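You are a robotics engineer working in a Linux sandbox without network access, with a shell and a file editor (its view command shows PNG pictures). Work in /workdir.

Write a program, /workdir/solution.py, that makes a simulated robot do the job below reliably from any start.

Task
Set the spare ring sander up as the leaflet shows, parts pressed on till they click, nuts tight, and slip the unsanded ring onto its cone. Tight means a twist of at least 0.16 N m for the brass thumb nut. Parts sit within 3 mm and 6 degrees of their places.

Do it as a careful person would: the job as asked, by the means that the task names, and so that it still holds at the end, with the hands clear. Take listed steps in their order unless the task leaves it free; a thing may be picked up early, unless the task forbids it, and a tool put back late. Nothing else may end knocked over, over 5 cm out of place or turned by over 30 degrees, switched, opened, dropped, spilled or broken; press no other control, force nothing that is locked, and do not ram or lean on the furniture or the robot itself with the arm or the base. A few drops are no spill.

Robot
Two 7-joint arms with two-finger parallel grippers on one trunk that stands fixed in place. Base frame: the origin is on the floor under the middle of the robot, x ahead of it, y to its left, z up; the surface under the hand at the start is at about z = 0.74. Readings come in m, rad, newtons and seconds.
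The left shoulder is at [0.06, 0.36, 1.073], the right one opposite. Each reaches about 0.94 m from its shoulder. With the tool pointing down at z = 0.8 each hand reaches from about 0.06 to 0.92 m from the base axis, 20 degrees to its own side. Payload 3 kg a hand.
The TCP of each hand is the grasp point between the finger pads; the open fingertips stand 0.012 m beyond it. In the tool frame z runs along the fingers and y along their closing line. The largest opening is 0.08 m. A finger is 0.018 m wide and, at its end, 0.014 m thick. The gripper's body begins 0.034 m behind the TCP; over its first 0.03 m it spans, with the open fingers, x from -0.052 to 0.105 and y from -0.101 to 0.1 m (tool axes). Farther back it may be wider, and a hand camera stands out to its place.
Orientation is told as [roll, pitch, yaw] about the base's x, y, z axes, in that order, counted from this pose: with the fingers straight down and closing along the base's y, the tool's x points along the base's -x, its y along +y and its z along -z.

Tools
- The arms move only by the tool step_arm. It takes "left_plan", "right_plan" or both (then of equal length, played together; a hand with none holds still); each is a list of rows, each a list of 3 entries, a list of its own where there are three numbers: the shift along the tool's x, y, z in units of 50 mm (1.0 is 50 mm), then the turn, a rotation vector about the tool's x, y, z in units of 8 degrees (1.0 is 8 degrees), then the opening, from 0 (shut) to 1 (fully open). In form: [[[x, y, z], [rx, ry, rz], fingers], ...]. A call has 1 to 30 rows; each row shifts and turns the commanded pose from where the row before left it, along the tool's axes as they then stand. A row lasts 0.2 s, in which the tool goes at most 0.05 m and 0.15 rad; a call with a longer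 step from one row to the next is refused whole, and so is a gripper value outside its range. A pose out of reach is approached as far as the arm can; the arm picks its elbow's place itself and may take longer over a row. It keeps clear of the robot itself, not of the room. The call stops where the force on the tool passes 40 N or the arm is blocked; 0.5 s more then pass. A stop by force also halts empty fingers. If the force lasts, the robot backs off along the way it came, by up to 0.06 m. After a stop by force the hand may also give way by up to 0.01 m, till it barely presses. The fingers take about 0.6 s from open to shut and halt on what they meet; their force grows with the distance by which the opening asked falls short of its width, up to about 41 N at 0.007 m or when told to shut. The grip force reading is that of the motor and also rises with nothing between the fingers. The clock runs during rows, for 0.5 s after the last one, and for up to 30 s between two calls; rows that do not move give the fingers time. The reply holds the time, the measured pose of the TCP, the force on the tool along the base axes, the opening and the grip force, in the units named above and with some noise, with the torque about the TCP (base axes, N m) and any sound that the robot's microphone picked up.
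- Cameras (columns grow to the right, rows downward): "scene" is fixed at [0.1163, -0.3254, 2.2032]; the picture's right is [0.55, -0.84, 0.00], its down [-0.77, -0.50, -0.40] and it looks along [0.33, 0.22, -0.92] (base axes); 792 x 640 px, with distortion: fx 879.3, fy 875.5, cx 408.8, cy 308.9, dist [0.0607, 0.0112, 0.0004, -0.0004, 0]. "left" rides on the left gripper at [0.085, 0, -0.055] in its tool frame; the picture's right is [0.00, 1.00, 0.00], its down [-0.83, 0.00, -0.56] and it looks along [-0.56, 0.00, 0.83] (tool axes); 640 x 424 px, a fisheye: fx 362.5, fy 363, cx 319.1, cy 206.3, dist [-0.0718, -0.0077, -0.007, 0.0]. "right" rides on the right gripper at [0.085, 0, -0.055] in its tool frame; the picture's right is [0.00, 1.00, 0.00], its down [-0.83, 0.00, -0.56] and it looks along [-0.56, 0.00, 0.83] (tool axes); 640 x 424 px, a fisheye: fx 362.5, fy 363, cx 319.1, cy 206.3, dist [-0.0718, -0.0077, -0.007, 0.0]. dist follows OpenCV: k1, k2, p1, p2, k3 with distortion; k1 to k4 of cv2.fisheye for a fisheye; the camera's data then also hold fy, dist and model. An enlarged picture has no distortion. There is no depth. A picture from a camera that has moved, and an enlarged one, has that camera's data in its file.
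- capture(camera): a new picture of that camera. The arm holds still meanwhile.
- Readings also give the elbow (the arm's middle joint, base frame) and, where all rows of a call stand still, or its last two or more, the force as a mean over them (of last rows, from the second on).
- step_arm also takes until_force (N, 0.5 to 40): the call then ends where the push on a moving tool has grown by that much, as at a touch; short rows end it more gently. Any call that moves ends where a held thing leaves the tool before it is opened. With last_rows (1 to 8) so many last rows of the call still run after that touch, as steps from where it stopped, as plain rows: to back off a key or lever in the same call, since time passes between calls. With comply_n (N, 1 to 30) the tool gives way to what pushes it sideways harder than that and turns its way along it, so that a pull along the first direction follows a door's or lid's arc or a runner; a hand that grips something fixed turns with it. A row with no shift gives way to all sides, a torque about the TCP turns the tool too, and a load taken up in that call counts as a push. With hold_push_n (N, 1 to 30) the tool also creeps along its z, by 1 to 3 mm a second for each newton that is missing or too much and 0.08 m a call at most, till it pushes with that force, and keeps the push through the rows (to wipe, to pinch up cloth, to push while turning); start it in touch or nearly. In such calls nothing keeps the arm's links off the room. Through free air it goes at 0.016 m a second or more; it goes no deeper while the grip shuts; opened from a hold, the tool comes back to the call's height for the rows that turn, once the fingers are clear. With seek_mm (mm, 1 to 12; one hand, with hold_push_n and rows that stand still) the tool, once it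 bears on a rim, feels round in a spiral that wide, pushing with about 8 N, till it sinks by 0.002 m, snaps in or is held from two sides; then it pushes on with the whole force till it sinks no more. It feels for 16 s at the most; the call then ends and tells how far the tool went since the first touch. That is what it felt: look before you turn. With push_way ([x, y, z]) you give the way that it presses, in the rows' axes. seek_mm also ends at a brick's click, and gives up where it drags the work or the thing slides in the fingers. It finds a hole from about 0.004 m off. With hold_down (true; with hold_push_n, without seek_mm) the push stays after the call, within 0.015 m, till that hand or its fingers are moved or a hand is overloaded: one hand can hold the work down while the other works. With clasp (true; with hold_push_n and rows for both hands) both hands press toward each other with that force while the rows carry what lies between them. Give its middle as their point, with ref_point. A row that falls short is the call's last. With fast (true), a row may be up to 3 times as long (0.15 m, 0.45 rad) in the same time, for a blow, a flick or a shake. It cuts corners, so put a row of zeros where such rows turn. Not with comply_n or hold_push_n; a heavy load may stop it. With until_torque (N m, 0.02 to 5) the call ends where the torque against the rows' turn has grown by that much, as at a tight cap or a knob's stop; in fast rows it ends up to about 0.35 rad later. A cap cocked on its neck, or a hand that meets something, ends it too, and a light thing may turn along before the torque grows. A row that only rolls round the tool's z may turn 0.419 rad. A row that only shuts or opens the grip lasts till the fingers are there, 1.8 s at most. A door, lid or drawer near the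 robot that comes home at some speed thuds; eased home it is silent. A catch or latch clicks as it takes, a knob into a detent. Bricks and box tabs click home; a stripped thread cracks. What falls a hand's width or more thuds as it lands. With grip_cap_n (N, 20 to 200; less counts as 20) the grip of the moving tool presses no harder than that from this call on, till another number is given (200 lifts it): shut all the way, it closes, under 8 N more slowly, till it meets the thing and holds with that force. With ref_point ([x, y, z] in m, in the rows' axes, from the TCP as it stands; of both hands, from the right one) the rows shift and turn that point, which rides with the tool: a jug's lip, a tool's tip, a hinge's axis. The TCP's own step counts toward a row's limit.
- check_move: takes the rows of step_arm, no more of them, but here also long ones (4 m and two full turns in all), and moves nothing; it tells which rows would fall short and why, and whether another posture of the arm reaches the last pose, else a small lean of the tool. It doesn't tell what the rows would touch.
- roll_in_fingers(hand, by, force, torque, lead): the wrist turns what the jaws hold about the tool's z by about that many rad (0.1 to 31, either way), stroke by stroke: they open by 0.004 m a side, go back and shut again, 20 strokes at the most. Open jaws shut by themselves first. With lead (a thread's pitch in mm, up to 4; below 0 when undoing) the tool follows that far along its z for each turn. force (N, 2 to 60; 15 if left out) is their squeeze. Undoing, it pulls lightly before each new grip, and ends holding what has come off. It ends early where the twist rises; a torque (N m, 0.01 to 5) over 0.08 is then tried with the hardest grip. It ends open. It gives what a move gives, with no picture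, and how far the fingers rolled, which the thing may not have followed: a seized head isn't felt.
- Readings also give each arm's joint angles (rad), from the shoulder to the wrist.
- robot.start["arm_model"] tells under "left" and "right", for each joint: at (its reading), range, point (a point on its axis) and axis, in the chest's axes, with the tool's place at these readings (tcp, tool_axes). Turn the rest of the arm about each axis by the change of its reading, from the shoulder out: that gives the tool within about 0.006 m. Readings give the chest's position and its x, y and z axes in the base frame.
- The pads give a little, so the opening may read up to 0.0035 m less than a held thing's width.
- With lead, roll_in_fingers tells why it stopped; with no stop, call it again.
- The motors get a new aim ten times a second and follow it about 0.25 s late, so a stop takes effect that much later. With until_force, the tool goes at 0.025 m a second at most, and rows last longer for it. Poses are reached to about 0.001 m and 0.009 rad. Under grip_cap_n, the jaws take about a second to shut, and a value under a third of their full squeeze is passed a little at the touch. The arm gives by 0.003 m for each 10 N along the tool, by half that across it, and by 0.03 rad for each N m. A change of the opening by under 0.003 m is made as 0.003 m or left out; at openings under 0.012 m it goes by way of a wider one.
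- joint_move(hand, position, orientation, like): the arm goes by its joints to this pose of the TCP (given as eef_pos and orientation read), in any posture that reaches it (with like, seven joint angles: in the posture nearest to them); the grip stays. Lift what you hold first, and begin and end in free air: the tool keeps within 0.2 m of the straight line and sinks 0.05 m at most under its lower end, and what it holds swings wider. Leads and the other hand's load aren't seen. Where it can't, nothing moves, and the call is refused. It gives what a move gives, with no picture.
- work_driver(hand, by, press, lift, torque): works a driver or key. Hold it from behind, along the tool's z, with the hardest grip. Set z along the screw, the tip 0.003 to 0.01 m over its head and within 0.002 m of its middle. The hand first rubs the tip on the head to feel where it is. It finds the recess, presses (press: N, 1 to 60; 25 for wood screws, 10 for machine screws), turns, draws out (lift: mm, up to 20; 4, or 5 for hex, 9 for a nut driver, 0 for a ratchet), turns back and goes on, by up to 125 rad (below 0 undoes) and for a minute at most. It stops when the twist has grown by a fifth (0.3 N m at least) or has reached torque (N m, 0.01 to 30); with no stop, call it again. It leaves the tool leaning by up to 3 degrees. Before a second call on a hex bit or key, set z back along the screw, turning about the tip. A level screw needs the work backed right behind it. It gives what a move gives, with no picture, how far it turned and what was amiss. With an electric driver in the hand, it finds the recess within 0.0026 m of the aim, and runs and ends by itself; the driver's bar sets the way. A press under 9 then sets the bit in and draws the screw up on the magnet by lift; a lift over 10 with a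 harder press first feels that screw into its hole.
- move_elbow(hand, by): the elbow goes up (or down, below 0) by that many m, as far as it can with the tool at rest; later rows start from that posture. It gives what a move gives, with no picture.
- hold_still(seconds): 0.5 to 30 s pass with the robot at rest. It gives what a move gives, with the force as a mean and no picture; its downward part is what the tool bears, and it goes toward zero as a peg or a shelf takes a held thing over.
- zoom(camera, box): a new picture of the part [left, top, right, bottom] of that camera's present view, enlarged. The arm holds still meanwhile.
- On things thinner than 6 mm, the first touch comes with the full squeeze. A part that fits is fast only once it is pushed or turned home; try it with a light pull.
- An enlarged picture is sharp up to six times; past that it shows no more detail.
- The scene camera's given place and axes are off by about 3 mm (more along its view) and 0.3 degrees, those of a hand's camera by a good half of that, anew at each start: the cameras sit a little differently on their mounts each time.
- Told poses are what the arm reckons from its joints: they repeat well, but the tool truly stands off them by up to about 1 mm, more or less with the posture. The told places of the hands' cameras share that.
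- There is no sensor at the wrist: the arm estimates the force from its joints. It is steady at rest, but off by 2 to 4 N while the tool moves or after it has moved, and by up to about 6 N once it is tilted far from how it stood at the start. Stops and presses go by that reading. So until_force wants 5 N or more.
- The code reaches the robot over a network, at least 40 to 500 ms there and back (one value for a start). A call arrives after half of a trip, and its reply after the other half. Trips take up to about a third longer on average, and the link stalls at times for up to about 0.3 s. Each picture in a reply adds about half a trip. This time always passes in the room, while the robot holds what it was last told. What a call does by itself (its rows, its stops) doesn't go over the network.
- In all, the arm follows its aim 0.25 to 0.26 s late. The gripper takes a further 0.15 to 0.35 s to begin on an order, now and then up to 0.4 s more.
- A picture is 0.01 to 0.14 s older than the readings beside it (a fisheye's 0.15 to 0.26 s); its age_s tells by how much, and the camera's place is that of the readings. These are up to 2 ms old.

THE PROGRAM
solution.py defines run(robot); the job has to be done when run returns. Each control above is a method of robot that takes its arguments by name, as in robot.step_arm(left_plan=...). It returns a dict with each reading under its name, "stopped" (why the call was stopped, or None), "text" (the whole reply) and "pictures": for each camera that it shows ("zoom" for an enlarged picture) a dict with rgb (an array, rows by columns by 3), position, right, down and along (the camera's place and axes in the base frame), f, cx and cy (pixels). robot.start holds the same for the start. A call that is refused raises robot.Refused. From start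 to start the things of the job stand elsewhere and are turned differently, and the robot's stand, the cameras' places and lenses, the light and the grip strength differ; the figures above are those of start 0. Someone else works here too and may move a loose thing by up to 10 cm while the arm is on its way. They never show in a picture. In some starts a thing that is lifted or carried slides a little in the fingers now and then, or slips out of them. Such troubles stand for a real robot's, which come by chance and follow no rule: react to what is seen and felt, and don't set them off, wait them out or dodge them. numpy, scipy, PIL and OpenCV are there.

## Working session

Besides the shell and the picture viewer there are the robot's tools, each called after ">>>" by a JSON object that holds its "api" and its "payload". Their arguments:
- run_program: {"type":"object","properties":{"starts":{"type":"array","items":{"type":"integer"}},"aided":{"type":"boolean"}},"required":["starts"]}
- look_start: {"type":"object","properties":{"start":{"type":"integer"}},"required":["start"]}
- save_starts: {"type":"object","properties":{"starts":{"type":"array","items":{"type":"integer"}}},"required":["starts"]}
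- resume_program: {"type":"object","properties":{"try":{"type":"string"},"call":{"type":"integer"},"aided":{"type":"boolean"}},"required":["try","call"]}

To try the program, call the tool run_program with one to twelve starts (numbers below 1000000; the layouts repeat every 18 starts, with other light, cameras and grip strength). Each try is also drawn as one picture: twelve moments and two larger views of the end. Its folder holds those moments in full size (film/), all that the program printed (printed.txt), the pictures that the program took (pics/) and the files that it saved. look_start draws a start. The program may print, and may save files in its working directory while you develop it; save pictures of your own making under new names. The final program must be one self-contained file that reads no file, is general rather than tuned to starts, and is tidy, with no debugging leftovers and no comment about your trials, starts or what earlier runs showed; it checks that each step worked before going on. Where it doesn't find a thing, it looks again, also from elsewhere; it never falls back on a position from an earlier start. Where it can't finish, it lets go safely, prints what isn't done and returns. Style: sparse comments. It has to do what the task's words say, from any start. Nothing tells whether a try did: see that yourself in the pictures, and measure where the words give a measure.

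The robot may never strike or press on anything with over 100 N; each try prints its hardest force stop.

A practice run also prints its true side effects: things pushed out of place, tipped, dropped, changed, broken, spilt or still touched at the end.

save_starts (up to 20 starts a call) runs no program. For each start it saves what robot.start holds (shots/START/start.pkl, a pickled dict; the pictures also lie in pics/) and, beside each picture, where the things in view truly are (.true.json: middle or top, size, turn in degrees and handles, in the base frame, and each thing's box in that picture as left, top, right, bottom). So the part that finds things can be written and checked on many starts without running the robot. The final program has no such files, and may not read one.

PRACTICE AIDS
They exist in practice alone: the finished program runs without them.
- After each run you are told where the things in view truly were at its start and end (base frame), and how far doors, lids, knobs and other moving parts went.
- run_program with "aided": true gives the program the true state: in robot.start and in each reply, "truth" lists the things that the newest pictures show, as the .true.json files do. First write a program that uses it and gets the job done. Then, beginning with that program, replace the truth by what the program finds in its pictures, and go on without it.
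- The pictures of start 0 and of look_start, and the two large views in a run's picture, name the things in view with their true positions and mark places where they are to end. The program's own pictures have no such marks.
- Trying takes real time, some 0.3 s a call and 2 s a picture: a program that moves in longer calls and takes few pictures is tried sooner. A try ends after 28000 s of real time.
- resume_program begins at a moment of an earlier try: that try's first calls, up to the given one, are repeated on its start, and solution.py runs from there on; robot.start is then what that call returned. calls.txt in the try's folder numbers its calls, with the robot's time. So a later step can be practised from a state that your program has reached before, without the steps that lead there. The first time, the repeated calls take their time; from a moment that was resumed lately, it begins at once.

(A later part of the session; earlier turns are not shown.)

```bash
cd /workdir; cat src/c_vision.py src/d_arm.py
```

```text
# ---------------------------------------------------------------- pictures

CAMERA = pose((0.085, 0, -0.055), np.c_[Y, (-0.8267, 0, -0.5627), (-0.5627, 0, 0.8267)])
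BLUR = 0.15


class Picture:
    def __init__(self, data):
        self.rgb = np.asarray(data['rgb'], np.float32)
        self.told = pose(data['position'], Rotation.from_matrix(
            np.c_[data['right'], data['down'], data['along']]).as_matrix())
        self.focal = np.array([data['f'], data.get('fy', data['f'])])
        self.centre = np.array([data['cx'], data['cy']])
        self.fisheye = data['dist'] if data.get('model') == 'fisheye' else None
        self.frame = self.told
        self.hiders = []

    def project(self, points):
        """Pixels of points given in the camera's axes."""
        flat, depth = points[..., :2], points[..., 2:]
        if self.fisheye is None:
            return flat / np.maximum(depth, 1e-4) * self.focal + self.centre
        angle = np.arctan2(length(flat, axis=-1, keepdims=True), depth)
        angle = np.minimum(angle, 1.2)
        bent = angle * (1 + sum(k * angle ** (2 * i + 2) for i, k in enumerate(self.fisheye)))
        return unit(flat) * bent * self.focal + self.centre

    def pixels(self, points):
        return self.project(apply(inverse(self.frame), points))

    def holds(self, pixels, margin=3):
        return ((pixels > margin) & (pixels < np.array(self.rgb.shape[1::-1]) - 1 - margin)).all(-1)

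    def colours(self, pixels, image=None):
        pixels = pixels.astype(np.float32)
        return cv2.remap(self.rgb if image is None else image, pixels[..., 0], pixels[..., 1],
                         cv2.INTER_LINEAR, borderMode=cv2.BORDER_REPLICATE)

    def likeness(self, colour):
        """How much each pixel looks like that colour, from 0 to 1."""
        light = np.log(cv2.GaussianBlur(self.rgb, (0, 0), 0.8) + 6)
        tints = np.dstack([light.mean(2), light[..., 0] - light[..., 1], light[..., 2] - light[..., 1]])
        warmth = tints[..., 1] - tints[..., 2]
        low, high = np.percentile(warmth, (65, 95))
        wood = np.median(tints[(warmth >= low) & (warmth <= high)], axis=0)
        return (1 / (1 + (((tints - wood - colour[0]) / colour[1]) ** 2).sum(2) ** 2 / 4)).astype(np.float32)

    def uncovered(self, solids):
        """1 at the pixels that none of the solids covers."""
        free = np.ones(self.rgb.shape[:2], np.float32)
        for shapes, frame in [*solids, *self.hiders]:
            points = apply(inverse(self.frame) @ frame, skin(shapes, 5 * MM))
            pixels = self.project(points)
            shown = self.holds(pixels, -60) & (points[:, 2] > 0.01)
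            for pixel, span in zip(pixels[shown], length(points[shown], axis=1)):
                cv2.circle(free, pixel.astype(int).tolist(), int(1 + 4 * MM * self.focal[0] / span), 0, -1)
        return free


def spot(views, half, low, high, yaws, cell=3 * MM):
    """Patches of that half size on the level plane between two corners: (score, place, yaw), best first.
    `views` are (picture, likeness, uncovered)."""
    rim = 12 * MM
    pad = int(length(half + rim) / cell) + 1
    xs, ys = (np.arange(-pad, (high[k] - low[k]) / cell + pad) * cell + low[k] for k in (0, 1))
    grid = np.stack(np.broadcast_arrays(xs[:, None], ys, low[2]), -1)
    met, seen = np.zeros((2, *grid.shape[:2]), np.float32)
    for picture, likeness, free in views:
        pixels = picture.pixels(grid)
        steep = unit(picture.frame[:3, 3] - grid)[..., 2]
        weight = picture.holds(pixels) * picture.colours(pixels, free) * steep ** 4
        met, seen = met + weight * picture.colours(pixels, likeness), seen + weight
    share = (met / (seen + 0.02)).astype(np.float32)
    around = np.stack(np.meshgrid(*[np.arange(-pad, pad + 1) * cell] * 2, indexing='ij'), -1)
    scores = []
    for yaw in yaws:
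        beyond = (np.abs(around @ turn(Z * yaw)[:2, :2]) - half).max(-1)
        inside, outside = beyond < 0, (beyond > cell) & (beyond < rim + cell)
        scores.append(cv2.filter2D(share, -1, inside / inside.sum() - outside / outside.sum())[pad:-pad, pad:-pad])
    best = np.max(scores, axis=0)
    size = 2 * int(max(half) / cell) + 5
    peaks = np.argwhere((best >= cv2.dilate(best, np.ones((size, size)))) & (best > 0.12))
    found = [(best[i, j], grid[i + pad, j + pad], yaws[np.argmax([score[i, j] for score in scores])]) for i, j in peaks]
    return sorted(found, key=lambda each: -each[0])


def label_upright(picture, frame):
    """The capacitor's frame, turned so that its print, if in view, stands upright on the -x face."""
    def print_shown(frame):
        if unit(picture.frame[:3, 3] - frame[:3, 3]) @ frame[:3, 0] > -0.3:
            return 0
        face = np.stack(np.broadcast_arrays(-13, np.linspace(-11, 11, 60), np.linspace(6.5, 10.5, 8)[:, None]), -1) * MM
        upper, lower = (np.log(picture.colours(picture.pixels(apply(frame, face * (1, 1, s)))).mean(2) + 6).std()
                        for s in (1, -1))
        return upper - 2 * lower

    options = [frame @ pose(axes=turn(axis * np.pi)) for axis in (0 * X, X, Y, Z)]
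    best = max(options, key=print_shown)
    return best if print_shown(best) > 0.1 else frame


def in_view(points, eye, solids, margin):
    """Which points no solid hides from `eye`, or comes within `margin` of hiding."""
    ways, spans = unit(eye - points), length(eye - points, axis=1)
    gone, clear = np.full(len(points), 0.6 * MM), np.ones(len(points), bool)
    while (going := np.flatnonzero(clear & (gone < np.minimum(spans, 0.25)))).size:
        ahead = points[going] + ways[going] * gone[going, None]
        room = np.full(len(going), 0.03)
        for shapes, frame in solids:
            room = np.minimum(room, distance(shapes, frame, ahead))
        clear[going] = room > np.minimum(margin, 0.1 * gone[going] - 0.2 * MM)
        gone[going] += np.maximum(room + 0.5 * MM, np.minimum(0.4 * gone[going], 2 * MM))
    return clear


class Sight:
    """A solid in a picture; `place` gives its frame and the camera's from the unknowns of a fit."""

    def __init__(self, picture, shapes, place, hiders=(), step=1.5 * MM):
        self.picture, self.shapes, self.place, self.step = picture, shapes, place, step
        self.hiders = [*hiders, *picture.hiders]

    def edges(self, frame, camera):
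        eye = (inverse(frame) @ camera)[:3, 3]
        found = [shape.edges(eye, self.step) for shape in self.shapes if shape.seen]
        points, tangents = (np.vstack(each) for each in zip(*found))
        keep = self.picture.holds(self.picture.project(apply(inverse(camera) @ frame, points)))
        keep[keep] = in_view(points[keep], eye, [(self.shapes, np.eye(4))], -0.00015)
        keep[keep] = in_view(apply(frame, points[keep]), camera[:3, 3], self.hiders, 0.001)
        self.keep = keep  #DEV
        return points[keep], tangents[keep]

    def measure(self, unknowns, spread):
        """For each edge point: its motion per unknown, and the offsets (m) and strengths of edges near it."""
        def pixels(points, values):
            frame, camera = self.place(values)
            return self.picture.project(apply(inverse(camera) @ frame, points))

        frame, camera = self.place(unknowns)
        points, tangents = self.edges(frame, camera)
        if not len(points):
            return np.zeros((0, len(unknowns))), np.zeros((0, 6)), np.zeros((0, 6)), np.zeros(0)
        at = pixels(points, unknowns)
        along = unit(pixels(points + 1e-4 * tangents, unknowns) - at)
        across = along[:, ::-1] * (1, -1)
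        pixel = length(apply(frame, points) - camera[:3, 3], axis=1) / self.picture.focal[0]
        motion = np.zeros((len(points), len(unknowns)))
        for k in np.flatnonzero(spread):
            moved = pixels(points, unknowns + 1e-5 * (np.arange(len(unknowns)) == k)) - at
            motion[:, k] = (moved * across).sum(1) * pixel / 1e-5
        reach = int(np.clip(2.5 * np.median(length(motion * spread, axis=1) / pixel), 12, 200))
        steps = np.arange(-reach, reach + 1)
        strips = sum(self.picture.colours((at + side * along)[:, None] + steps[:, None] * across[:, None])
                     for side in (-3, -1.5, 0, 1.5, 3)) / 5
        strips = cv2.GaussianBlur(np.sqrt(strips + 8) * 16, (7, 1), 1.0)
        change = (strips[:, 2:] - strips[:, :-2]) / 2
        grey = change.mean(2)
        slope = np.sqrt(grey ** 2 + 3 * ((change - grey[..., None]) ** 2).sum(2))
        before, here, after = slope[:, :-2], slope[:, 1:-1], slope[:, 2:]
        peaks = np.where((here > before) & (here >= after), here ** 2 / (here ** 2 + 4), 0)
        offsets = steps[2:-2] + 0.5 * (after - before) / np.maximum(2 * here - before - after, 1e-6)
        best = np.argsort(-peaks * (1 - 0.3 * np.abs(steps[2:-2]) / reach), axis=1)[:, :6]
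        offsets, peaks = (np.take_along_axis(each, best, 1) for each in (offsets, peaks))
        return motion, np.clip(offsets, -reach, reach) * pixel[:, None], peaks, pixel


def fit(sights, sigma, rounds=3):
    """The unknowns that lay the solids' edges on those of the pictures, and the share of edges met."""
    sigma = np.array(sigma, float)
    stiffness = np.maximum(sigma, 1e-9) ** -2.0
    unknowns, spread = np.zeros(len(sigma)), sigma
    for stage in range(rounds + 1):
        motion, offsets, strengths, pixel = (
            np.concatenate(each) for each in zip(*(sight.measure(unknowns, spread) for sight in sights)))
        if len(motion) < 12:
            return unknowns, 0.0
        wander, fine = np.median(length(motion * spread, axis=1)), np.maximum(0.12 * MM, 1.2 * pixel)

        def best(steps, slack, count, every=1):
            miss = ((steps @ motion[::every].T)[..., None] - offsets[::every]) / slack[::every, None]
            met = (strengths[::every] / (1 + miss.astype(np.float32) ** 2)).max(2).mean(1)
            return steps[np.argsort(0.004 * (unknowns + steps) ** 2 @ stiffness - met)[:count]]

        steps = np.zeros((1, len(sigma)))
        if stage < rounds:
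            trials = RANDOM.normal(size=(1200, len(sigma))) * spread
            steps = np.r_[steps, best(trials, np.maximum(0.2 * wander, pixel), 20, len(motion) // 200 + 1)]
        for loose in np.geomspace(max(1, 0.3 * wander / np.median(fine)), 1, 7):
            miss = offsets - (steps @ motion.T)[..., None]
            trust = strengths / (1 + (miss / (loose * fine[:, None])) ** 2) ** 2
            pick = trust.argmax(2)[..., None]
            miss, trust = (np.take_along_axis(each, pick, 2)[..., 0] for each in (miss, trust))
            weight = trust / (loose * fine) ** 2 * min(1, 40 * len(sights) / len(motion))
            steps += np.linalg.solve(motion.T * weight[:, None] @ motion + np.diag(stiffness),
                                     ((weight * miss) @ motion - (unknowns + steps) * stiffness)[..., None])[..., 0]
        step = best(steps, 1.5 * fine, 1)[0]
        unknowns, spread = unknowns + step, spread * 0.4
    miss = (offsets - (motion @ step)[:, None]) / np.maximum(0.35 * MM, 1.5 * pixel)[:, None]
    return unknowns, float((strengths * (np.abs(miss) < 1)).max(1).mean())


def locate(pictures, shapes, frame, sigma, about=None, hiders=(), step=1.5 * MM):
    """Fits a solid near `frame`; sigma gives its freedom in mm and degrees along and round the axes of `about`.

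    Its size is left a little free, as edges never lie quite where they seem to."""
    about = pose(frame[:3, 3]) if about is None else about
    rest = inverse(about) @ frame
    points = skin(shapes, 0.02)
    middle, half = (points.mean(0), np.ptp(points, axis=0) / 2) if len(points) else (0 * Z, np.ones(3))

    def place(values):
        swell = values[6:] / half
        return about @ nudge(values) @ rest @ pose(-middle * swell, np.diag(1 + swell))

    def sight(picture):
        return Sight(picture, shapes, lambda values: (place(values), picture.frame), hiders, step)

    values, share = fit([sight(picture) for picture in pictures], np.r_[sigma, [BLUR] * 3] * np.repeat([MM, DEG, MM], 3))
    audit(pictures, shapes, about @ nudge(values) @ rest, values, share, sigma)  #DEV
    return about @ nudge(values) @ rest, share


# ---------------------------------------------------------------- arms

UPPER_ARM, FOREARM, FOREARM_SLANT = 0.3266, 0.3928, 12.1 * DEG
FULL_GAP = 0.08
SHOULDER = np.array([0.06, 0.36, 1.073])


class Trouble(Exception):
    """A step has not worked."""


class NoWay(Trouble):
    """The hand cannot be brought to a place."""


def posture(side, hands):
    """Wrist and elbow with the elbow up, and the least room (rad, or 2 cm of reach) left to a limit of the arm."""
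    way, shoulder = hands[..., :3, 2], SHOULDER * (1, side, 1)
    wrist = flange = hands[..., :3, 3] - 0.207 * way
    for _ in range(5):
        span = length(wrist - shoulder, axis=-1, keepdims=True)
        ahead = (wrist - shoulder) / span
        up = unit(Z - ahead * ahead[..., 2:])
        bend = np.arccos(np.clip((span ** 2 + FOREARM ** 2 - UPPER_ARM ** 2) / (2 * span * FOREARM), -1, 1))
        fore = ahead * np.cos(bend + FOREARM_SLANT) - up * np.sin(bend + FOREARM_SLANT)
        out = unit(fore - way * (fore * way).sum(-1, keepdims=True))
        before, wrist = wrist, flange - 0.088 * out
    elbow = wrist - FOREARM * (ahead * np.cos(bend) - up * np.sin(bend))
    twist = np.arccos(np.clip((unit(np.cross(way, fore)) * np.cross(ahead, up)).sum(-1), -1, 1))
    pitch = np.arccos(np.clip((fore * way).sum(-1), -1, 1))
    back = -hands[..., :3, 0]
    roll = side * np.arctan2((np.cross(back, out) * way).sum(-1), (back * out).sum(-1))
    roll = (roll + 0.785 + np.pi) % (2 * np.pi) - np.pi
    stretch = (UPPER_ARM + FOREARM - length(wrist - shoulder, axis=-1)) / 0.02
    folded = 2.5 * (pitch - 0.17) - length(wrist - before, axis=-1) / 0.03
    return wrist, elbow, np.min([stretch, 2.0 - twist, folded, 3.0 - pitch, 2.8 - np.abs(roll)], axis=0)


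def leaning(yaw, tilt):
    return turn(Z * yaw) @ DOWN @ turn(Y * tilt)


def glide(start, end, long_way=False, stride=0.04):
    """Poses from one to the other on a straight line, the lean and the yaw changing evenly."""
    leans = [swing(-Z, frame[:3, 2]) for frame in (start, end)]
    yaws = [turn_of(turn(-lean) @ frame[:3, :3] @ DOWN)[2] for lean, frame in zip(leans, (start, end))]
    spin = (yaws[1] - yaws[0] + np.pi) % (2 * np.pi) - np.pi
    spin -= long_way * np.sign(spin) * 2 * np.pi
    shift = end[:3, 3] - start[:3, 3]
    count = int(max(length(shift) / stride, np.hypot(spin, length(leans[1] - leans[0])) / 0.12)) + 1
    share = np.arange(1, count + 1)[:, None] / count
    axes = turn(leans[0] + share * (leans[1] - leans[0])) @ turn(Z * (yaws[0] + share * spin)) @ DOWN
    return pose(start[:3, 3] + share * shift, axes)


def apart(one, other):
    """Distance and angle between two frames."""
    return length(one[:3, 3] - other[:3, 3]), length(turn_of(one[:3, :3].T @ other[:3, :3]))


class Arm:
    def __init__(self, robot, name):
        self.robot, self.name, self.side = robot, name, 1 if name == 'left' else -1
        self.shoulder, self.lens = SHOULDER * (1, self.side, 1), Picture(robot.start['pictures'][name])
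        self.eye, self.gap, self.clicks = CAMERA, FULL_GAP, 0
        self.load, self.grip, self.width = None, None, 0
        self.read(robot.start)
        self.aim = self.pose

    def listen(self, reply):
        sounds = ' '.join(line for line in reply['text'].splitlines() if 'heard' in line)
        self.clicks += sounds.count('snap') - sounds.count('pop')

    def read(self, reply):
        axes = Rotation.from_euler('xyz', reply[self.name + '_orientation']).as_matrix() @ DOWN
        self.pose = pose(reply[self.name + '_eef_pos'], axes)
        self.opening, self.force = reply[self.name + '_opening'], np.array(reply[self.name + '_ft_force'])
        self.listen(reply)
        trace(self, reply)  #DEV
        if self.load and self.opening < 0.4 * self.width:
            self.load.hint, self.load, self.aim = self.pose[:3, 3], None, self.pose
            raise Trouble('it slipped out of the fingers')
        return reply['stopped']

    def follow(self, poses, pace=0.048, rest=0, **options):
        """Moves through the poses at `pace` a row; gives the reason if it was stopped.

        Rows count from the commanded pose, `aim`, and are taken to 0.1 mm."""
        rows, aims = [], [self.aim]
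        for there in [*poses, *[None] * rest]:
            there = aims[-1] if there is None else there
            shift, angle = apart(aims[-1], there)
            for left in range(int(max(shift / pace, angle / 0.147)) + 1, 0, -1):
                step = inverse(aims[-1]) @ there
                step = np.r_[np.round(step[:3, 3] / left, 4), np.round(turn_of(step) / left, 3)]
                rows.append([(step[:3] / 0.05).tolist(), (step[3:] / (8 * DEG)).tolist(), self.gap / FULL_GAP])
                aims.append(aims[-1] @ nudge(step))
        for first in range(0, len(rows), 30):
            stopped = self.read(self.robot.step_arm(**{self.name + '_plan': rows[first:first + 30]}, **options))
            if stopped:
                self.aim = self.pose
                return stopped
        self.aim = aims[-1]
        if not options and apart(aims[0], self.aim)[0] > 0.02:
            off = inverse(self.aim) @ self.pose
            astray = length(off[:3, 3]) > 1.6 * MM or length(turn_of(off)) > 1.2 * DEG
            log('off', (self.pose - self.aim)[:3, 3] / MM, length(turn_of(off)) / DEG, to='log.txt' if astray else 'calls.log')  #DEV
            self.aim = self.aim @ nudge(np.r_[off[:3, 3], turn_of(off)] * (1 if astray else 0.3))
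        return None

    def move(self, poses, pace=0.048, **options):
        stopped = self.follow(poses, pace, **options)
        if stopped:
            raise Trouble(f'the {self.name} arm was stopped: {stopped}')

    def set_gap(self, gap, **options):
        self.gap = min(gap, FULL_GAP)
        self.follow([], rest=1, **options)

    def approach(self, goal, force, pace=1.5 * MM):
        """Goes toward `goal`, giving way sideways, until it is resisted with `force` or something clicks;
        gives the distance left."""
        way, clicks, left = unit((goal - self.aim)[:3, 3]), self.clicks, np.inf
        for _ in range(6):
            stopped = self.follow([goal], pace, rest=2, until_force=force)
            before, left = left, (goal - self.pose)[:3, 3] @ way
            log('approach left', left / MM, 'side', ((self.pose - goal)[:3, 3] + way * left) / MM, 'of', force, 'F', self.force, bool(stopped))  #DEV
            if stopped and 'as much as was asked' in stopped:
                self.aim = shifted(goal, -way * left)
            if not stopped or self.clicks > clicks or before - left < MM:
                break
            goal = pose(self.pose[:3, 3] + way * left, goal[:3, :3])
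        return left

    def push(self, way, force, travel, aside=0 * Z):
        """Pushes along `way`, harder by steps up to `force`, until something clicks or gives by `travel`.

        The arm yields least toward its shoulder, so the aim is steered to keep the push straight; the tool is
        led onto the line that runs `aside` from where it begins."""
        clicks, idle, start = self.clicks, self.force, self.pose[:3, 3]
        out = unit(start - self.shoulder)
        give = (0.55 * np.eye(3) - 0.33 * np.outer(out, out)) * MM
        for wanted in (*range(7, force - 1, 4), force, force, force):
            off = start + aside - self.pose[:3, 3]
            step = give @ (wanted * way + self.force - idle) * 0.85 + (off - way * (off @ way)) * 0.6
            stopped = self.follow([shifted(self.aim, step)], 1.2 * MM, rest=3)
            log('push', wanted, 'F', self.force - idle, 'went', (self.pose[:3, 3] - start) / MM, 'aim', (self.aim - self.pose)[:3, 3] / MM)  #DEV
            if stopped or self.clicks > clicks or (self.pose[:3, 3] - start) @ way > travel:
                break
        self.follow([pose(self.pose[:3, 3], self.aim[:3, :3])], 4 * MM, rest=2)

    def feel(self, way):
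        """Feels round for the opening while pushing along `way`."""
        self.follow([], rest=3, hold_push_n=10, seek_mm=3, push_way=(way @ self.pose[:3, :3]).tolist())
        self.aim = self.pose

    def solids(self, hand, gap):
        """What hides things from the hand's own camera, the load last."""
        solids = [(HAND[1:2], hand), *((FINGER, hand @ frame) for frame in finger_frames(gap))]
        return solids + [(self.load.kind.shapes, hand @ inverse(self.grip))] if self.load else solids

    def picture(self, reply, key):
        picture = Picture(reply['pictures'][key])
        picture.hand = picture.told @ inverse(CAMERA)
        picture.frame = picture.hand @ self.eye
        picture.hiders = self.solids(picture.hand, self.opening)
        self.listen(reply)
        trace_picture(self, reply, picture)  #DEV
        return picture

    def capture(self):
        return self.picture(self.robot.capture(camera=self.name), self.name)

    def zoom(self, points, margin=6 * MM):
        """An enlarged picture of these points."""
        points = apply(inverse(self.pose @ self.eye), points)
        size = np.array(self.lens.rgb.shape[1::-1])
        pixels = np.clip(self.lens.project(points), 0, size)
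        low, high = pixels.min(0), pixels.max(0)
        half = np.clip((high - low).max() / 2 + margin * self.lens.focal[0] / length(points.mean(0)), 40, 205)
        middle = np.clip((low + high) / 2, half, size - half).astype(int)
        box = np.r_[middle - int(half), middle + int(half)].tolist()
        return self.picture(self.robot.zoom(camera=self.name, box=box), 'zoom')

    def calibrate(self):
        """Finds how the camera sits on the hand, from the edges of the finger pads."""
        sights = []
        for gap in (0.024, FULL_GAP):
            self.set_gap(gap)
            self.follow([], rest=1)
            lines = pad_lines(self.opening)
            points = apply(self.pose, np.vstack(lines[0].chains))
            for group in (points,) if gap < FULL_GAP else np.split(points.reshape(-1, 2, 2, 3), 2, axis=1):
                picture = self.zoom(group.reshape(-1, 3))
                picture.hiders = []
                sights.append(Sight(picture, lines, lambda six: (np.eye(4), CAMERA @ nudge(six)), step=0.7 * MM))
        six, share = max((fit(sights, [1.8 * MM, 1.8 * MM, 3 * MM] + [0.2 * DEG] * 3) for _ in range(4)),
                         key=lambda each: each[1])
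        log('eye', self.name, np.round(six * 1000, 1), round(share, 2))  #DEV
        if share > 0.7:
            self.eye = CAMERA @ nudge(six)
```

```bash
cd /workdir; cat src/e_plan.py
```

```text
# ---------------------------------------------------------------- planning

class Part:
    def __init__(self, seat):
        self.seat, self.kind = seat, seat.kind
        self.frame = self.hint = self.site = None
        self.share, self.presses = 1.0, 0
        self.placed = self.fast = self.done = False

    def points(self):
        return apply(self.frame, self.kind.points)


class Bench:
    """What stands where, and the ways through it."""

    def __init__(self):
        self.motor, self.leaflets = pose((0, 0, 0.74)), None
        self.parts = [Part(seat) for seat in SEATS]

    @property
    def level(self):
        return self.motor[2, 3]

    def place_motor(self, frame):
        self.motor, self.leaflets = frame, self.leaflets or []
        for part in self.parts:
            if part.seat.pocket is not None:
                part.frame = frame @ part.seat.pocket

    def open_ground(self, frame):
        """Whether a part can lie there, and is not a print on the leaflet or a thing of the other job."""
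        return all(distance(shapes, at, frame[None, :3, 3])[0] > 8 * MM
                   for shapes, at in [(KEEP_OFF, self.motor), *((LEAFLET, each) for each in self.leaflets)])

    def solids(self, but=None, fixed=(*MOTOR, *RACK, *KEEP_OFF)):
        if self.leaflets is None:
            return []
        parts = [(part.kind.shapes, part.frame) for part in self.parts if part.frame is not None and part is not but]
        return [(fixed, self.motor), *((LEAFLET, frame) for frame in self.leaflets), *parts]

    def room(self, points, radii, solids, within=0.02):
        nearest = np.minimum(points[..., 2] - self.level, within)
        for shapes, frame in solids:
            nearest = np.minimum(nearest, distance(shapes, frame, points, within))
        return (nearest - radii).min(-1)

    def clearance(self, arm, hands, gap, solids, every=1):
        """The room that hand and arm keep at each pose, beyond what they need."""
        wrist, elbow, _ = posture(arm.side, hands)
        links = np.stack([hands[:, :3, 3] - hands[:, :3, 2] * back for back in (0.2, 0.25)]
                         + [wrist + (elbow - wrist) * share for share in (0, 0.2, 0.4, 0.6)], 1)
        return np.minimum(self.room(apply(hands, hand_points(gap)[::every]), HAND_ROOM[::every], solids),
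                          self.room(links, 0.068, solids, 0.085))

    def laden(self, arm, hands, gap):
        """The same, with what the hand holds."""
        solids = self.solids()
        if not arm.load:
            return self.clearance(arm, hands, gap, solids)
        points = apply(hands @ inverse(arm.grip), arm.load.kind.points)
        return np.minimum(self.clearance(arm, hands, arm.opening, solids), self.room(points, 2 * MM, solids))

    def route(self, arm, goal):
        """Poses that take the hand and its load to `goal` by the lowest free way."""
        start, gap = arm.aim, max(arm.gap, arm.opening)
        STATE['goal'] = goal  #DEV

        def above(end, height, draw):
            home = unit((arm.shoulder - end[:3, 3]) * (1, 1, 0))
            return shifted(end, Z * max(0, height - end[2, 3]) + home * draw)

        def upright(end):
            out = unit((end[:3, 3] - arm.shoulder) * (1, 1, 0))
            axes = turn(swing(end[:3, 2], -Z)) @ end[:3, :3]
            return pose(np.r_[(arm.shoulder + 0.5 * out)[:2], self.level + 0.32], axes)

        ends = np.array([start, goal])
        end_room, end_reach = self.laden(arm, ends, gap), posture(arm.side, ends)[2].min()
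        vias = [[]] + [[above(start, height, draws[0]), above(goal, height, draws[1])]
                       for draws in ((0, 0), (0.06, 0), (0, 0.06), (0.1, 0.1), (0.22, 0.22))
                       for height in self.level + np.array([0.08, 0.13, 0.19, 0.26, 0.32, 0.4])]
        exits = [[end, end @ pose(-Z * 0.06), above(end, end[2, 3] + 0.08, 0), above(end, end[2, 3] + 0.04, 0.08)]
                 for end in ends]
        vias += [[out, upright(start), upright(goal), back] for out, back in itertools.product(*exits)]
        for wanted, via in itertools.product((10 * MM, 4 * MM, MM, -3 * MM), vias):
            for long_way in (False, True):
                corners = [start, *via, goal]
                legs = [(*pair, long_way and k == len(via) // 2) for k, pair in enumerate(zip(corners, corners[1:]))]
                hands = np.vstack([glide(*leg, stride=0.015) for leg in legs])
                if posture(arm.side, hands)[2].min() < min(0, end_reach - 0.05):
                    continue
                away = length(hands[:, None, :3, 3] - ends[:, :3, 3], axis=-1)
                needed = np.minimum(wanted, (end_room + 0.15 * away).min(1) - MM)
                if all((self.laden(arm, hands[k::4], gap) >= needed[k::4]).all() for k in (2, 0, 1, 3) if k < len(hands)):
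                    moves = [glide(*leg) for leg in legs if sum(apart(*leg[:2])) > 1e-4]
                    if wanted < 4 * MM or len(via) > 2: log('route', wanted / MM, len(via), long_way)  #DEV
                    return [hand for move in moves for hand in (*move, move[-1])] or [goal]
        raise NoWay('there is no free way for the hand')

    def viewpoint(self, arm, points, but=None, axes=None, unlike=None, span=None):
        """The cost and pose of a good view of the points, with the hand in `axes` if given; `unlike` is an eye
        to keep away from."""
        middle = points.mean(0)
        span = span or max(0.14, 2.5 * length(points - middle, axis=1).max())
        points = points[::len(points) // 40 + 1]
        if axes is None:
            aims = [(0, 0, 1)]
            axes = [leaning(yaw * DEG, tilt * DEG) for yaw in range(0, 360, 30) for tilt in (-20, 0, 17, 34, 50)]
        else:
            aims, axes = [(u, v, 1) for u in (0, -0.35, 0.35) for v in (0, -0.2, -0.36, 0.2)], [axes]
        options = [(pose(middle - each @ apply(CAMERA, unit(np.array([aim])) * span * far)[0], each),
                    2 * (far - 1) + 0.5 * length(aim[:2])) for each in axes for aim in aims for far in (1, 1.3, 1.7)]
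        hands, costs = (np.array(each) for each in zip(*options))
        eyes = (hands @ CAMERA)[:, :3, 3]
        costs += 2 * (1 - unit(eyes - middle)[:, 2]) + 2 * length(hands[:, :3, 3] - arm.pose[:3, 3], axis=1)
        costs += 0.3 * length(turn_of(arm.pose[:3, :3].T @ hands[:, :3, :3]), axis=1)
        if unlike is not None:
            costs += 10 * np.maximum(0, 0.5 - length(swing(unit(eyes - middle), unit(unlike - middle)), axis=1))
        costs[(posture(arm.side, hands)[2] < 0.2) | (hands[:, 2, 3] < self.level + 0.07)] = np.inf
        best = np.inf, None
        for k in np.argsort(costs):
            if costs[k] >= best[0]:
                break
            if self.laden(arm, hands[k:k + 1], FULL_GAP)[0] > 10 * MM:
                hiders = self.solids(but) + arm.solids(hands[k], arm.opening if arm.load else FULL_GAP)
                cost = costs[k] + 6 * (1 - in_view(points, eyes[k], hiders, 0).mean())
                best = min(best, (cost, hands[k]), key=lambda each: each[0])
        return best

    def stance(self, arms, hands, gap, part, stroke):
        """The first arm and pose from which the hand can come in along `stroke` and touch the part alone."""
        for hand, arm in itertools.product(hands, arms):
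            ends = shifted(hand, np.array([0 * stroke, -stroke]))
            if posture(arm.side, ends)[2].min() > 0.3 and self.clearance(arm, ends, gap, self.solids(part)).min() > 0:
                return arm, ends
        raise NoWay('the hand cannot get at it')

    def free_spots(self, part, near):
        """Places on the bench with room round them, those on the way between the points `near` first."""
        grid = np.array([(x, y, 0) for x in np.arange(-0.34, 0.1, 0.03) for y in np.arange(-0.46, 0.47, 0.03)])
        grid = apply(self.motor, grid)
        size = length(part.kind.points, axis=1).max()
        room = np.min([distance(shapes, frame, grid + Z * height, 0.2) for shapes, frame in self.solids(part)
                       for height in (0.005, 0.088)], axis=0) - size
        costs = sum(length((grid - point)[:, :2], axis=1) for point in near) - 4 * np.minimum(room, 0.09)
        costs += 3 * np.maximum(0, grid[:, 0] - 0.7) + 3 * np.maximum(0, 0.42 - grid[:, 0])
        spots = []
        for k in np.argsort(costs):
            if room[k] > 0.03 and all(length(grid[k] - spot) > 0.1 for spot in spots):
                spots.append(grid[k])
        return spots[:8]


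class Choices:
    """What each grip costs an arm with the part at each of `frames`; clashes are looked for only when needed."""

    def __init__(self, bench, arm, part, frames, seated=False, extra=0.0, held=False):
        self.bench, self.arm, self.part, self.frames, self.seated = bench, arm, part, frames, seated
        kind = part.kind
        self.grips, self.widths = (arm.grip[None], np.array([arm.width])) if held else (kind.grips, kind.widths)
        lean = np.arccos(np.clip(-frames[:, 2, :3] @ self.grips[:, :3, 2].T, -1, 1))
        self.costs = np.full(lean.shape, np.inf)
        rows, columns = np.nonzero((lean < 64 * DEG) & np.isfinite(extra))
        hands = frames[rows] @ self.grips[columns]
        low = np.minimum((hands[:, 2] @ HAND_CORNERS.T).min(1) - 5 * MM, (hands[:, 2] @ PAD_CORNERS.T).min(1) - MM)
        reach = posture(arm.side, hands)[2]
        costs = 1.5 * lean[rows, columns] ** 2 + 3 * np.maximum(0, 0.6 - reach) + (0 if held else kind.costs[columns] / 2)
        self.costs[rows, columns] = np.where((low > bench.level) & (reach > 0.15), costs, np.inf)
        self.costs += extra
        self.best, self.exits = self.costs.min(0), {}

    def confirm(self, grip):
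        """Whether the grip's best frame is known to be free; if not, it is looked into."""
        row = self.costs[:, grip].argmin()
        if (row, grip) in self.exits:
            return True
        room, self.exits[row, grip] = self.way_out(self.frames[row], self.grips[grip], self.widths[grip])
        self.costs[row, grip] += max(0, 1 - room / (3 * MM)) ** 2 if room > 0 else np.inf
        self.best[grip] = self.costs[:, grip].min()
        if len(self.exits) == 25:
            self.sift()
        return False

    def sift(self):
        """Strikes out at one go the grips in which a few points of the hand clash already."""
        solids = self.bench.solids(self.part)
        spread = np.sign(hand_points(0.1)[:, 1] - hand_points(0)[:, 1])[:, None] * Y / 2
        for some in (np.s_[::60], np.s_[7::17]):
            rows, columns = np.nonzero(np.isfinite(self.costs))
            points = hand_points(SPARE)[some] + self.widths[columns, None, None] * spread[some]
            clash = self.bench.room(apply(self.frames[rows] @ self.grips[columns], points), HAND_ROOM[some], solids, 5 * MM) <= 0
            self.costs[rows[clash], columns[clash]] = np.inf
        self.best = self.costs.min(0)

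    def way_out(self, frame, grip, width):
        """The room left at the grip and on the best way from it, and the poses of that way."""
        bench, arm, kind, seat = self.bench, self.arm, self.part.kind, self.part.seat
        hand, others = frame @ grip, bench.solids(self.part)
        everything = [*others, (kind.shapes, frame)]
        if bench.room(apply(hand, hand_points(width + SPARE)), HAND_ROOM, everything, 6 * MM) <= 0:
            return 0, None
        entry = np.linspace(0, seat.depth + 14 * MM, 6) if self.seated else np.zeros(1)
        hands = shifted(hand, entry[:, None] * (bench.motor[:3, :3] @ seat.way))
        room = bench.clearance(arm, hands, width, others).min() * (posture(arm.side, hands)[2].min() > 0.1)
        back = -hand[:3, 2]
        for out in (Z, back, unit(back * (1, 1, 0) + 0.2 * Z)) if room > 0 else ():
            hands = shifted(hand, np.r_[[0 * Z], Z * 0.01 + np.linspace(0, 0.05, 5)[:, None] * out])
            free = min(room, bench.clearance(arm, hands, width + SPARE, everything).min())
            if free > 0 and posture(arm.side, hands)[2].min() > 0 and (
                    self.seated or bench.room(apply(hands[1:] @ inverse(grip), kind.points), MM, others).min() > 0):
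                return free, hands[[0, 1, -1]]
        return 0, None

    def forbid(self, frame):
        self.costs[(self.frames[:, :3, :3] * frame[:3, :3]).sum((1, 2)) > 2.8] = np.inf
        self.best = self.costs.min(0)

    def chosen(self, grip):
        row = self.costs[:, grip].argmin()
        return self.frames[row], self.exits[row, grip]


class Move:
    """One carry: the arm, its grip, the way out from the part, the part's next frame and the way out from that."""

    def __init__(self, cost, take, put, grip):
        self.cost, self.arm, self.seated, self.width = cost, put.arm, put.seated, put.widths[grip]
        self.grip, self.source = put.grips[grip], take.chosen(grip)[1]
        self.frame, self.target = put.chosen(grip)


def pair_up(take, put, limit=np.inf):
    """The cheapest carry between two sets of choices, or None."""
    while True:
        costs = take.best + put.best
        grip = costs.argmin()
        if costs[grip] >= limit:
            return None
        if take.confirm(grip) and put.confirm(grip):
            return Move(costs[grip], take, put, grip)


def best_of(takes, puts, limit=12):
    best = None
    for take, put in zip(takes, puts):
        best = pair_up(take, put, best.cost if best else limit) or best
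    return best


def plan(bench, arms, part):
    """The next carry for a part: to its seat if one grip serves both ends, else to a better place on the bench;
    None if the hand cannot get at it."""
    kind = part.kind
    goals = bench.motor @ part.seat.frame @ kind.twins
    extra = np.zeros((len(goals), 1))
    if kind.reverse is not None:
        goals, extra = np.r_[goals, goals @ pose(axes=turn(kind.reverse))], np.r_[extra, extra + 3]
    fits = [Choices(bench, arm, part, goals, True, extra + 0.5 * k) for k, arm in enumerate(arms)]

    def grabs(frame):
        return [Choices(bench, arm, part, kind.lying(frame, bench.level) @ kind.twins) for arm in arms]

    def lay(takes, rest, spots, leads_on):
        for place in spots:
            frames, costs = kind.set_down(rest, place)
            puts = [Choices(bench, take.arm, part, frames, extra=costs[:, None] + np.where(take.best < np.inf, 0.5 * k, np.inf))
                    for k, take in enumerate(takes)]
            for _ in range(5):
                move = best_of(takes, puts)
                if not move or leads_on(move.frame):
                    break
                for put in puts:
                    put.forbid(move.frame)
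                move = None
            if move:
                return move
        return None

    takes = [Choices(bench, arm, part, part.frame @ kind.twins) for arm in arms]
    move = best_of(takes, fits)
    if not move and best_of(takes, takes, 20):
        spots, handiest = bench.free_spots(part, [part.frame[:3, 3], goals[0, :3, 3]]), kind.rests[0]
        move = lay(takes, handiest, spots, lambda frame: best_of(grabs(frame), fits, 3))
        for rest in kind.rests[1:]:
            move = move or lay(takes, rest, spots, lambda frame: lay(grabs(frame), handiest, spots[:3], lambda _: True))
    return move


def rake_shifts(bench, part):
    """Slides over the bench that bring the part into more open ground or nearer, as (gain, shift), best first."""
    middle, tall = part.frame[:3, 3], bench.solids(part, (*CASING, *SHAFT, *STUB, *KEEP_OFF))

    def ease(places):
        room = np.min([distance(shapes, frame, places + Z * height, 0.1) for shapes, frame in tall for height in (0, 0.06)], 0)
        far = np.min([length(places - SHOULDER * (1, side, 1), axis=-1) for side in BOTH], 0)
        return room - np.maximum(0, far - 0.76)

    angles, spans = np.arange(0, 360, 15)[:, None] * DEG, np.arange(9) * 0.01
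    ways = unit(turn(angles * Z) @ part.frame[:3, np.abs(part.frame[2, :3]).argmin()] * (1, 1, 0))
    shifts = ways[:, None] * spans[:, None]
    room = bench.room(part.points() + Z * 3 * MM + shifts[:, :, None], 0, bench.solids(part), 4 * MM)
    gains = ease(middle + shifts) - ease(middle[None]) + 0.1 * spans
    gains *= np.cumprod(room > room[:, :1] - MM, 1) * (1 - 0.6 * (not part.kind.round) * np.sin(2 * angles) ** 4)
    found = [(row[k], each[k]) for row, each in zip(gains, shifts) for k in {row.argmax(), row[:4].argmax()}]
    return sorted((each for each in found if each[0] > 8 * MM), key=lambda each: -each[0])


def rake_stroke(bench, arm, grip, part):
    """The best slide that the taper's tip can give the part: its gain, then the shift and the hand's poses
    above the stroke, at its start and at its end."""
    tip = np.r_[part.frame[:2, 3], bench.level + np.clip(1.2 * (part.frame[2, 3] - bench.level), 7 * MM, 16 * MM)]
    points = part.points()[part.points()[:, 2] > tip[2] - 3 * MM] - tip
    spine = np.arange(-67.5, 68, 7.5)[:, None] * MM * Z
    radii = np.minimum(8.1 * MM - 0.096 * spine[:, 2], 11.6 * MM)
    limits = np.array([1, 1, np.pi, 0 if part.kind.round else 9 * MM])

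    def judge(trials, shift):
        """Scores and strokes of trials: the taper's slant and spin, and its tip's place across the part."""
        way, axes = unit(shift), turn(trials[:, :3] * (1, 1, 0)) @ DOWN @ turn(trials[:, 2:3] * Z)
        ups, overhang = -axes[:, None, :, 2], -axes[:, :, 2] @ way
        back = (points[:, 2] * (overhang[:, None] / ups[..., 2] + 0.1) - points @ way).max(1, keepdims=True) + 6 * MM
        path = (tip + trials[:, 3:] * np.cross(Z, way) - back * way)[:, None] + np.linspace(0, 1, 4)[:, None] * (shift + 5 * MM * way)
        tapers = pose(np.concatenate([path[:, ::3] + 0.05 * ups, path], 1) + 67.5 * MM * ups, axes[:, None])
        strokes = tapers @ grip
        lean, reach = np.arccos(np.clip(-strokes[:, 0, 2, 2], -1, 1)), posture(arm.side, strokes)[2].min(1)
        slant = length(trials[:, :2], axis=1)
        able = (lean < 66 * DEG) & (reach > 0.2) & (overhang < 0.5) & (slant < 1)
        room = np.full(len(trials), -np.inf)
        room[able] = np.min([bench.room(apply(tapers[able], spine), radii + 2 * MM, bench.solids(part)).min(1),
                             *(bench.clearance(arm, strokes[able, k], 23 * MM, bench.solids(), 3) for k in (2, 5))], 0)
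        costs = slant ** 2 + lean ** 2 + 2 * np.maximum(0, overhang) + 3 * np.maximum(0, 0.6 - reach) + 60 * np.abs(trials[:, 3])
        return np.minimum(room, 8 * MM) / (2 * MM) - costs, strokes

    for gain, shift in rake_shifts(bench, part):
        trials = RANDOM.uniform(-1, 1, (2500, 4)) * limits
        for spread in (0.1, 0.05, 0.03, 0):
            scores, strokes = judge(trials, shift)
            best = np.argsort(-scores)[:12]
            trials = np.r_[trials[best], trials[best].repeat(12, 0) + RANDOM.normal(size=(144, 4)) * limits * (1, 1, 0.5, 3) * spread]
            trials[:, 3] = trials[:, 3].clip(-limits[3], limits[3])
        for score, stroke in zip(scores[best], strokes[best]):
            if score > -4 and bench.clearance(arm, stroke, 23 * MM, bench.solids()).min() > 0:
                return gain, (shift, *stroke[[0, 2, -1]])
    return 0, None


def rake_grip(bench, arms, taper, part):
    """The move that takes the taper as nearly along the fingers as can be, with the arm that rakes best."""
    best = 0, None
    for arm in arms:
        take = Choices(bench, arm, taper, taper.frame @ TAPER.twins, extra=8 * (1 - TAPER.grips[:, 2, 2]) + 60 * (TAPER.grips[:, 2, 3] + 0.06))
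        if move := pair_up(take, take):
            best = max(best, (rake_stroke(bench, arm, move.grip, part)[0], move), key=lambda each: each[0])
    return best[1]
```

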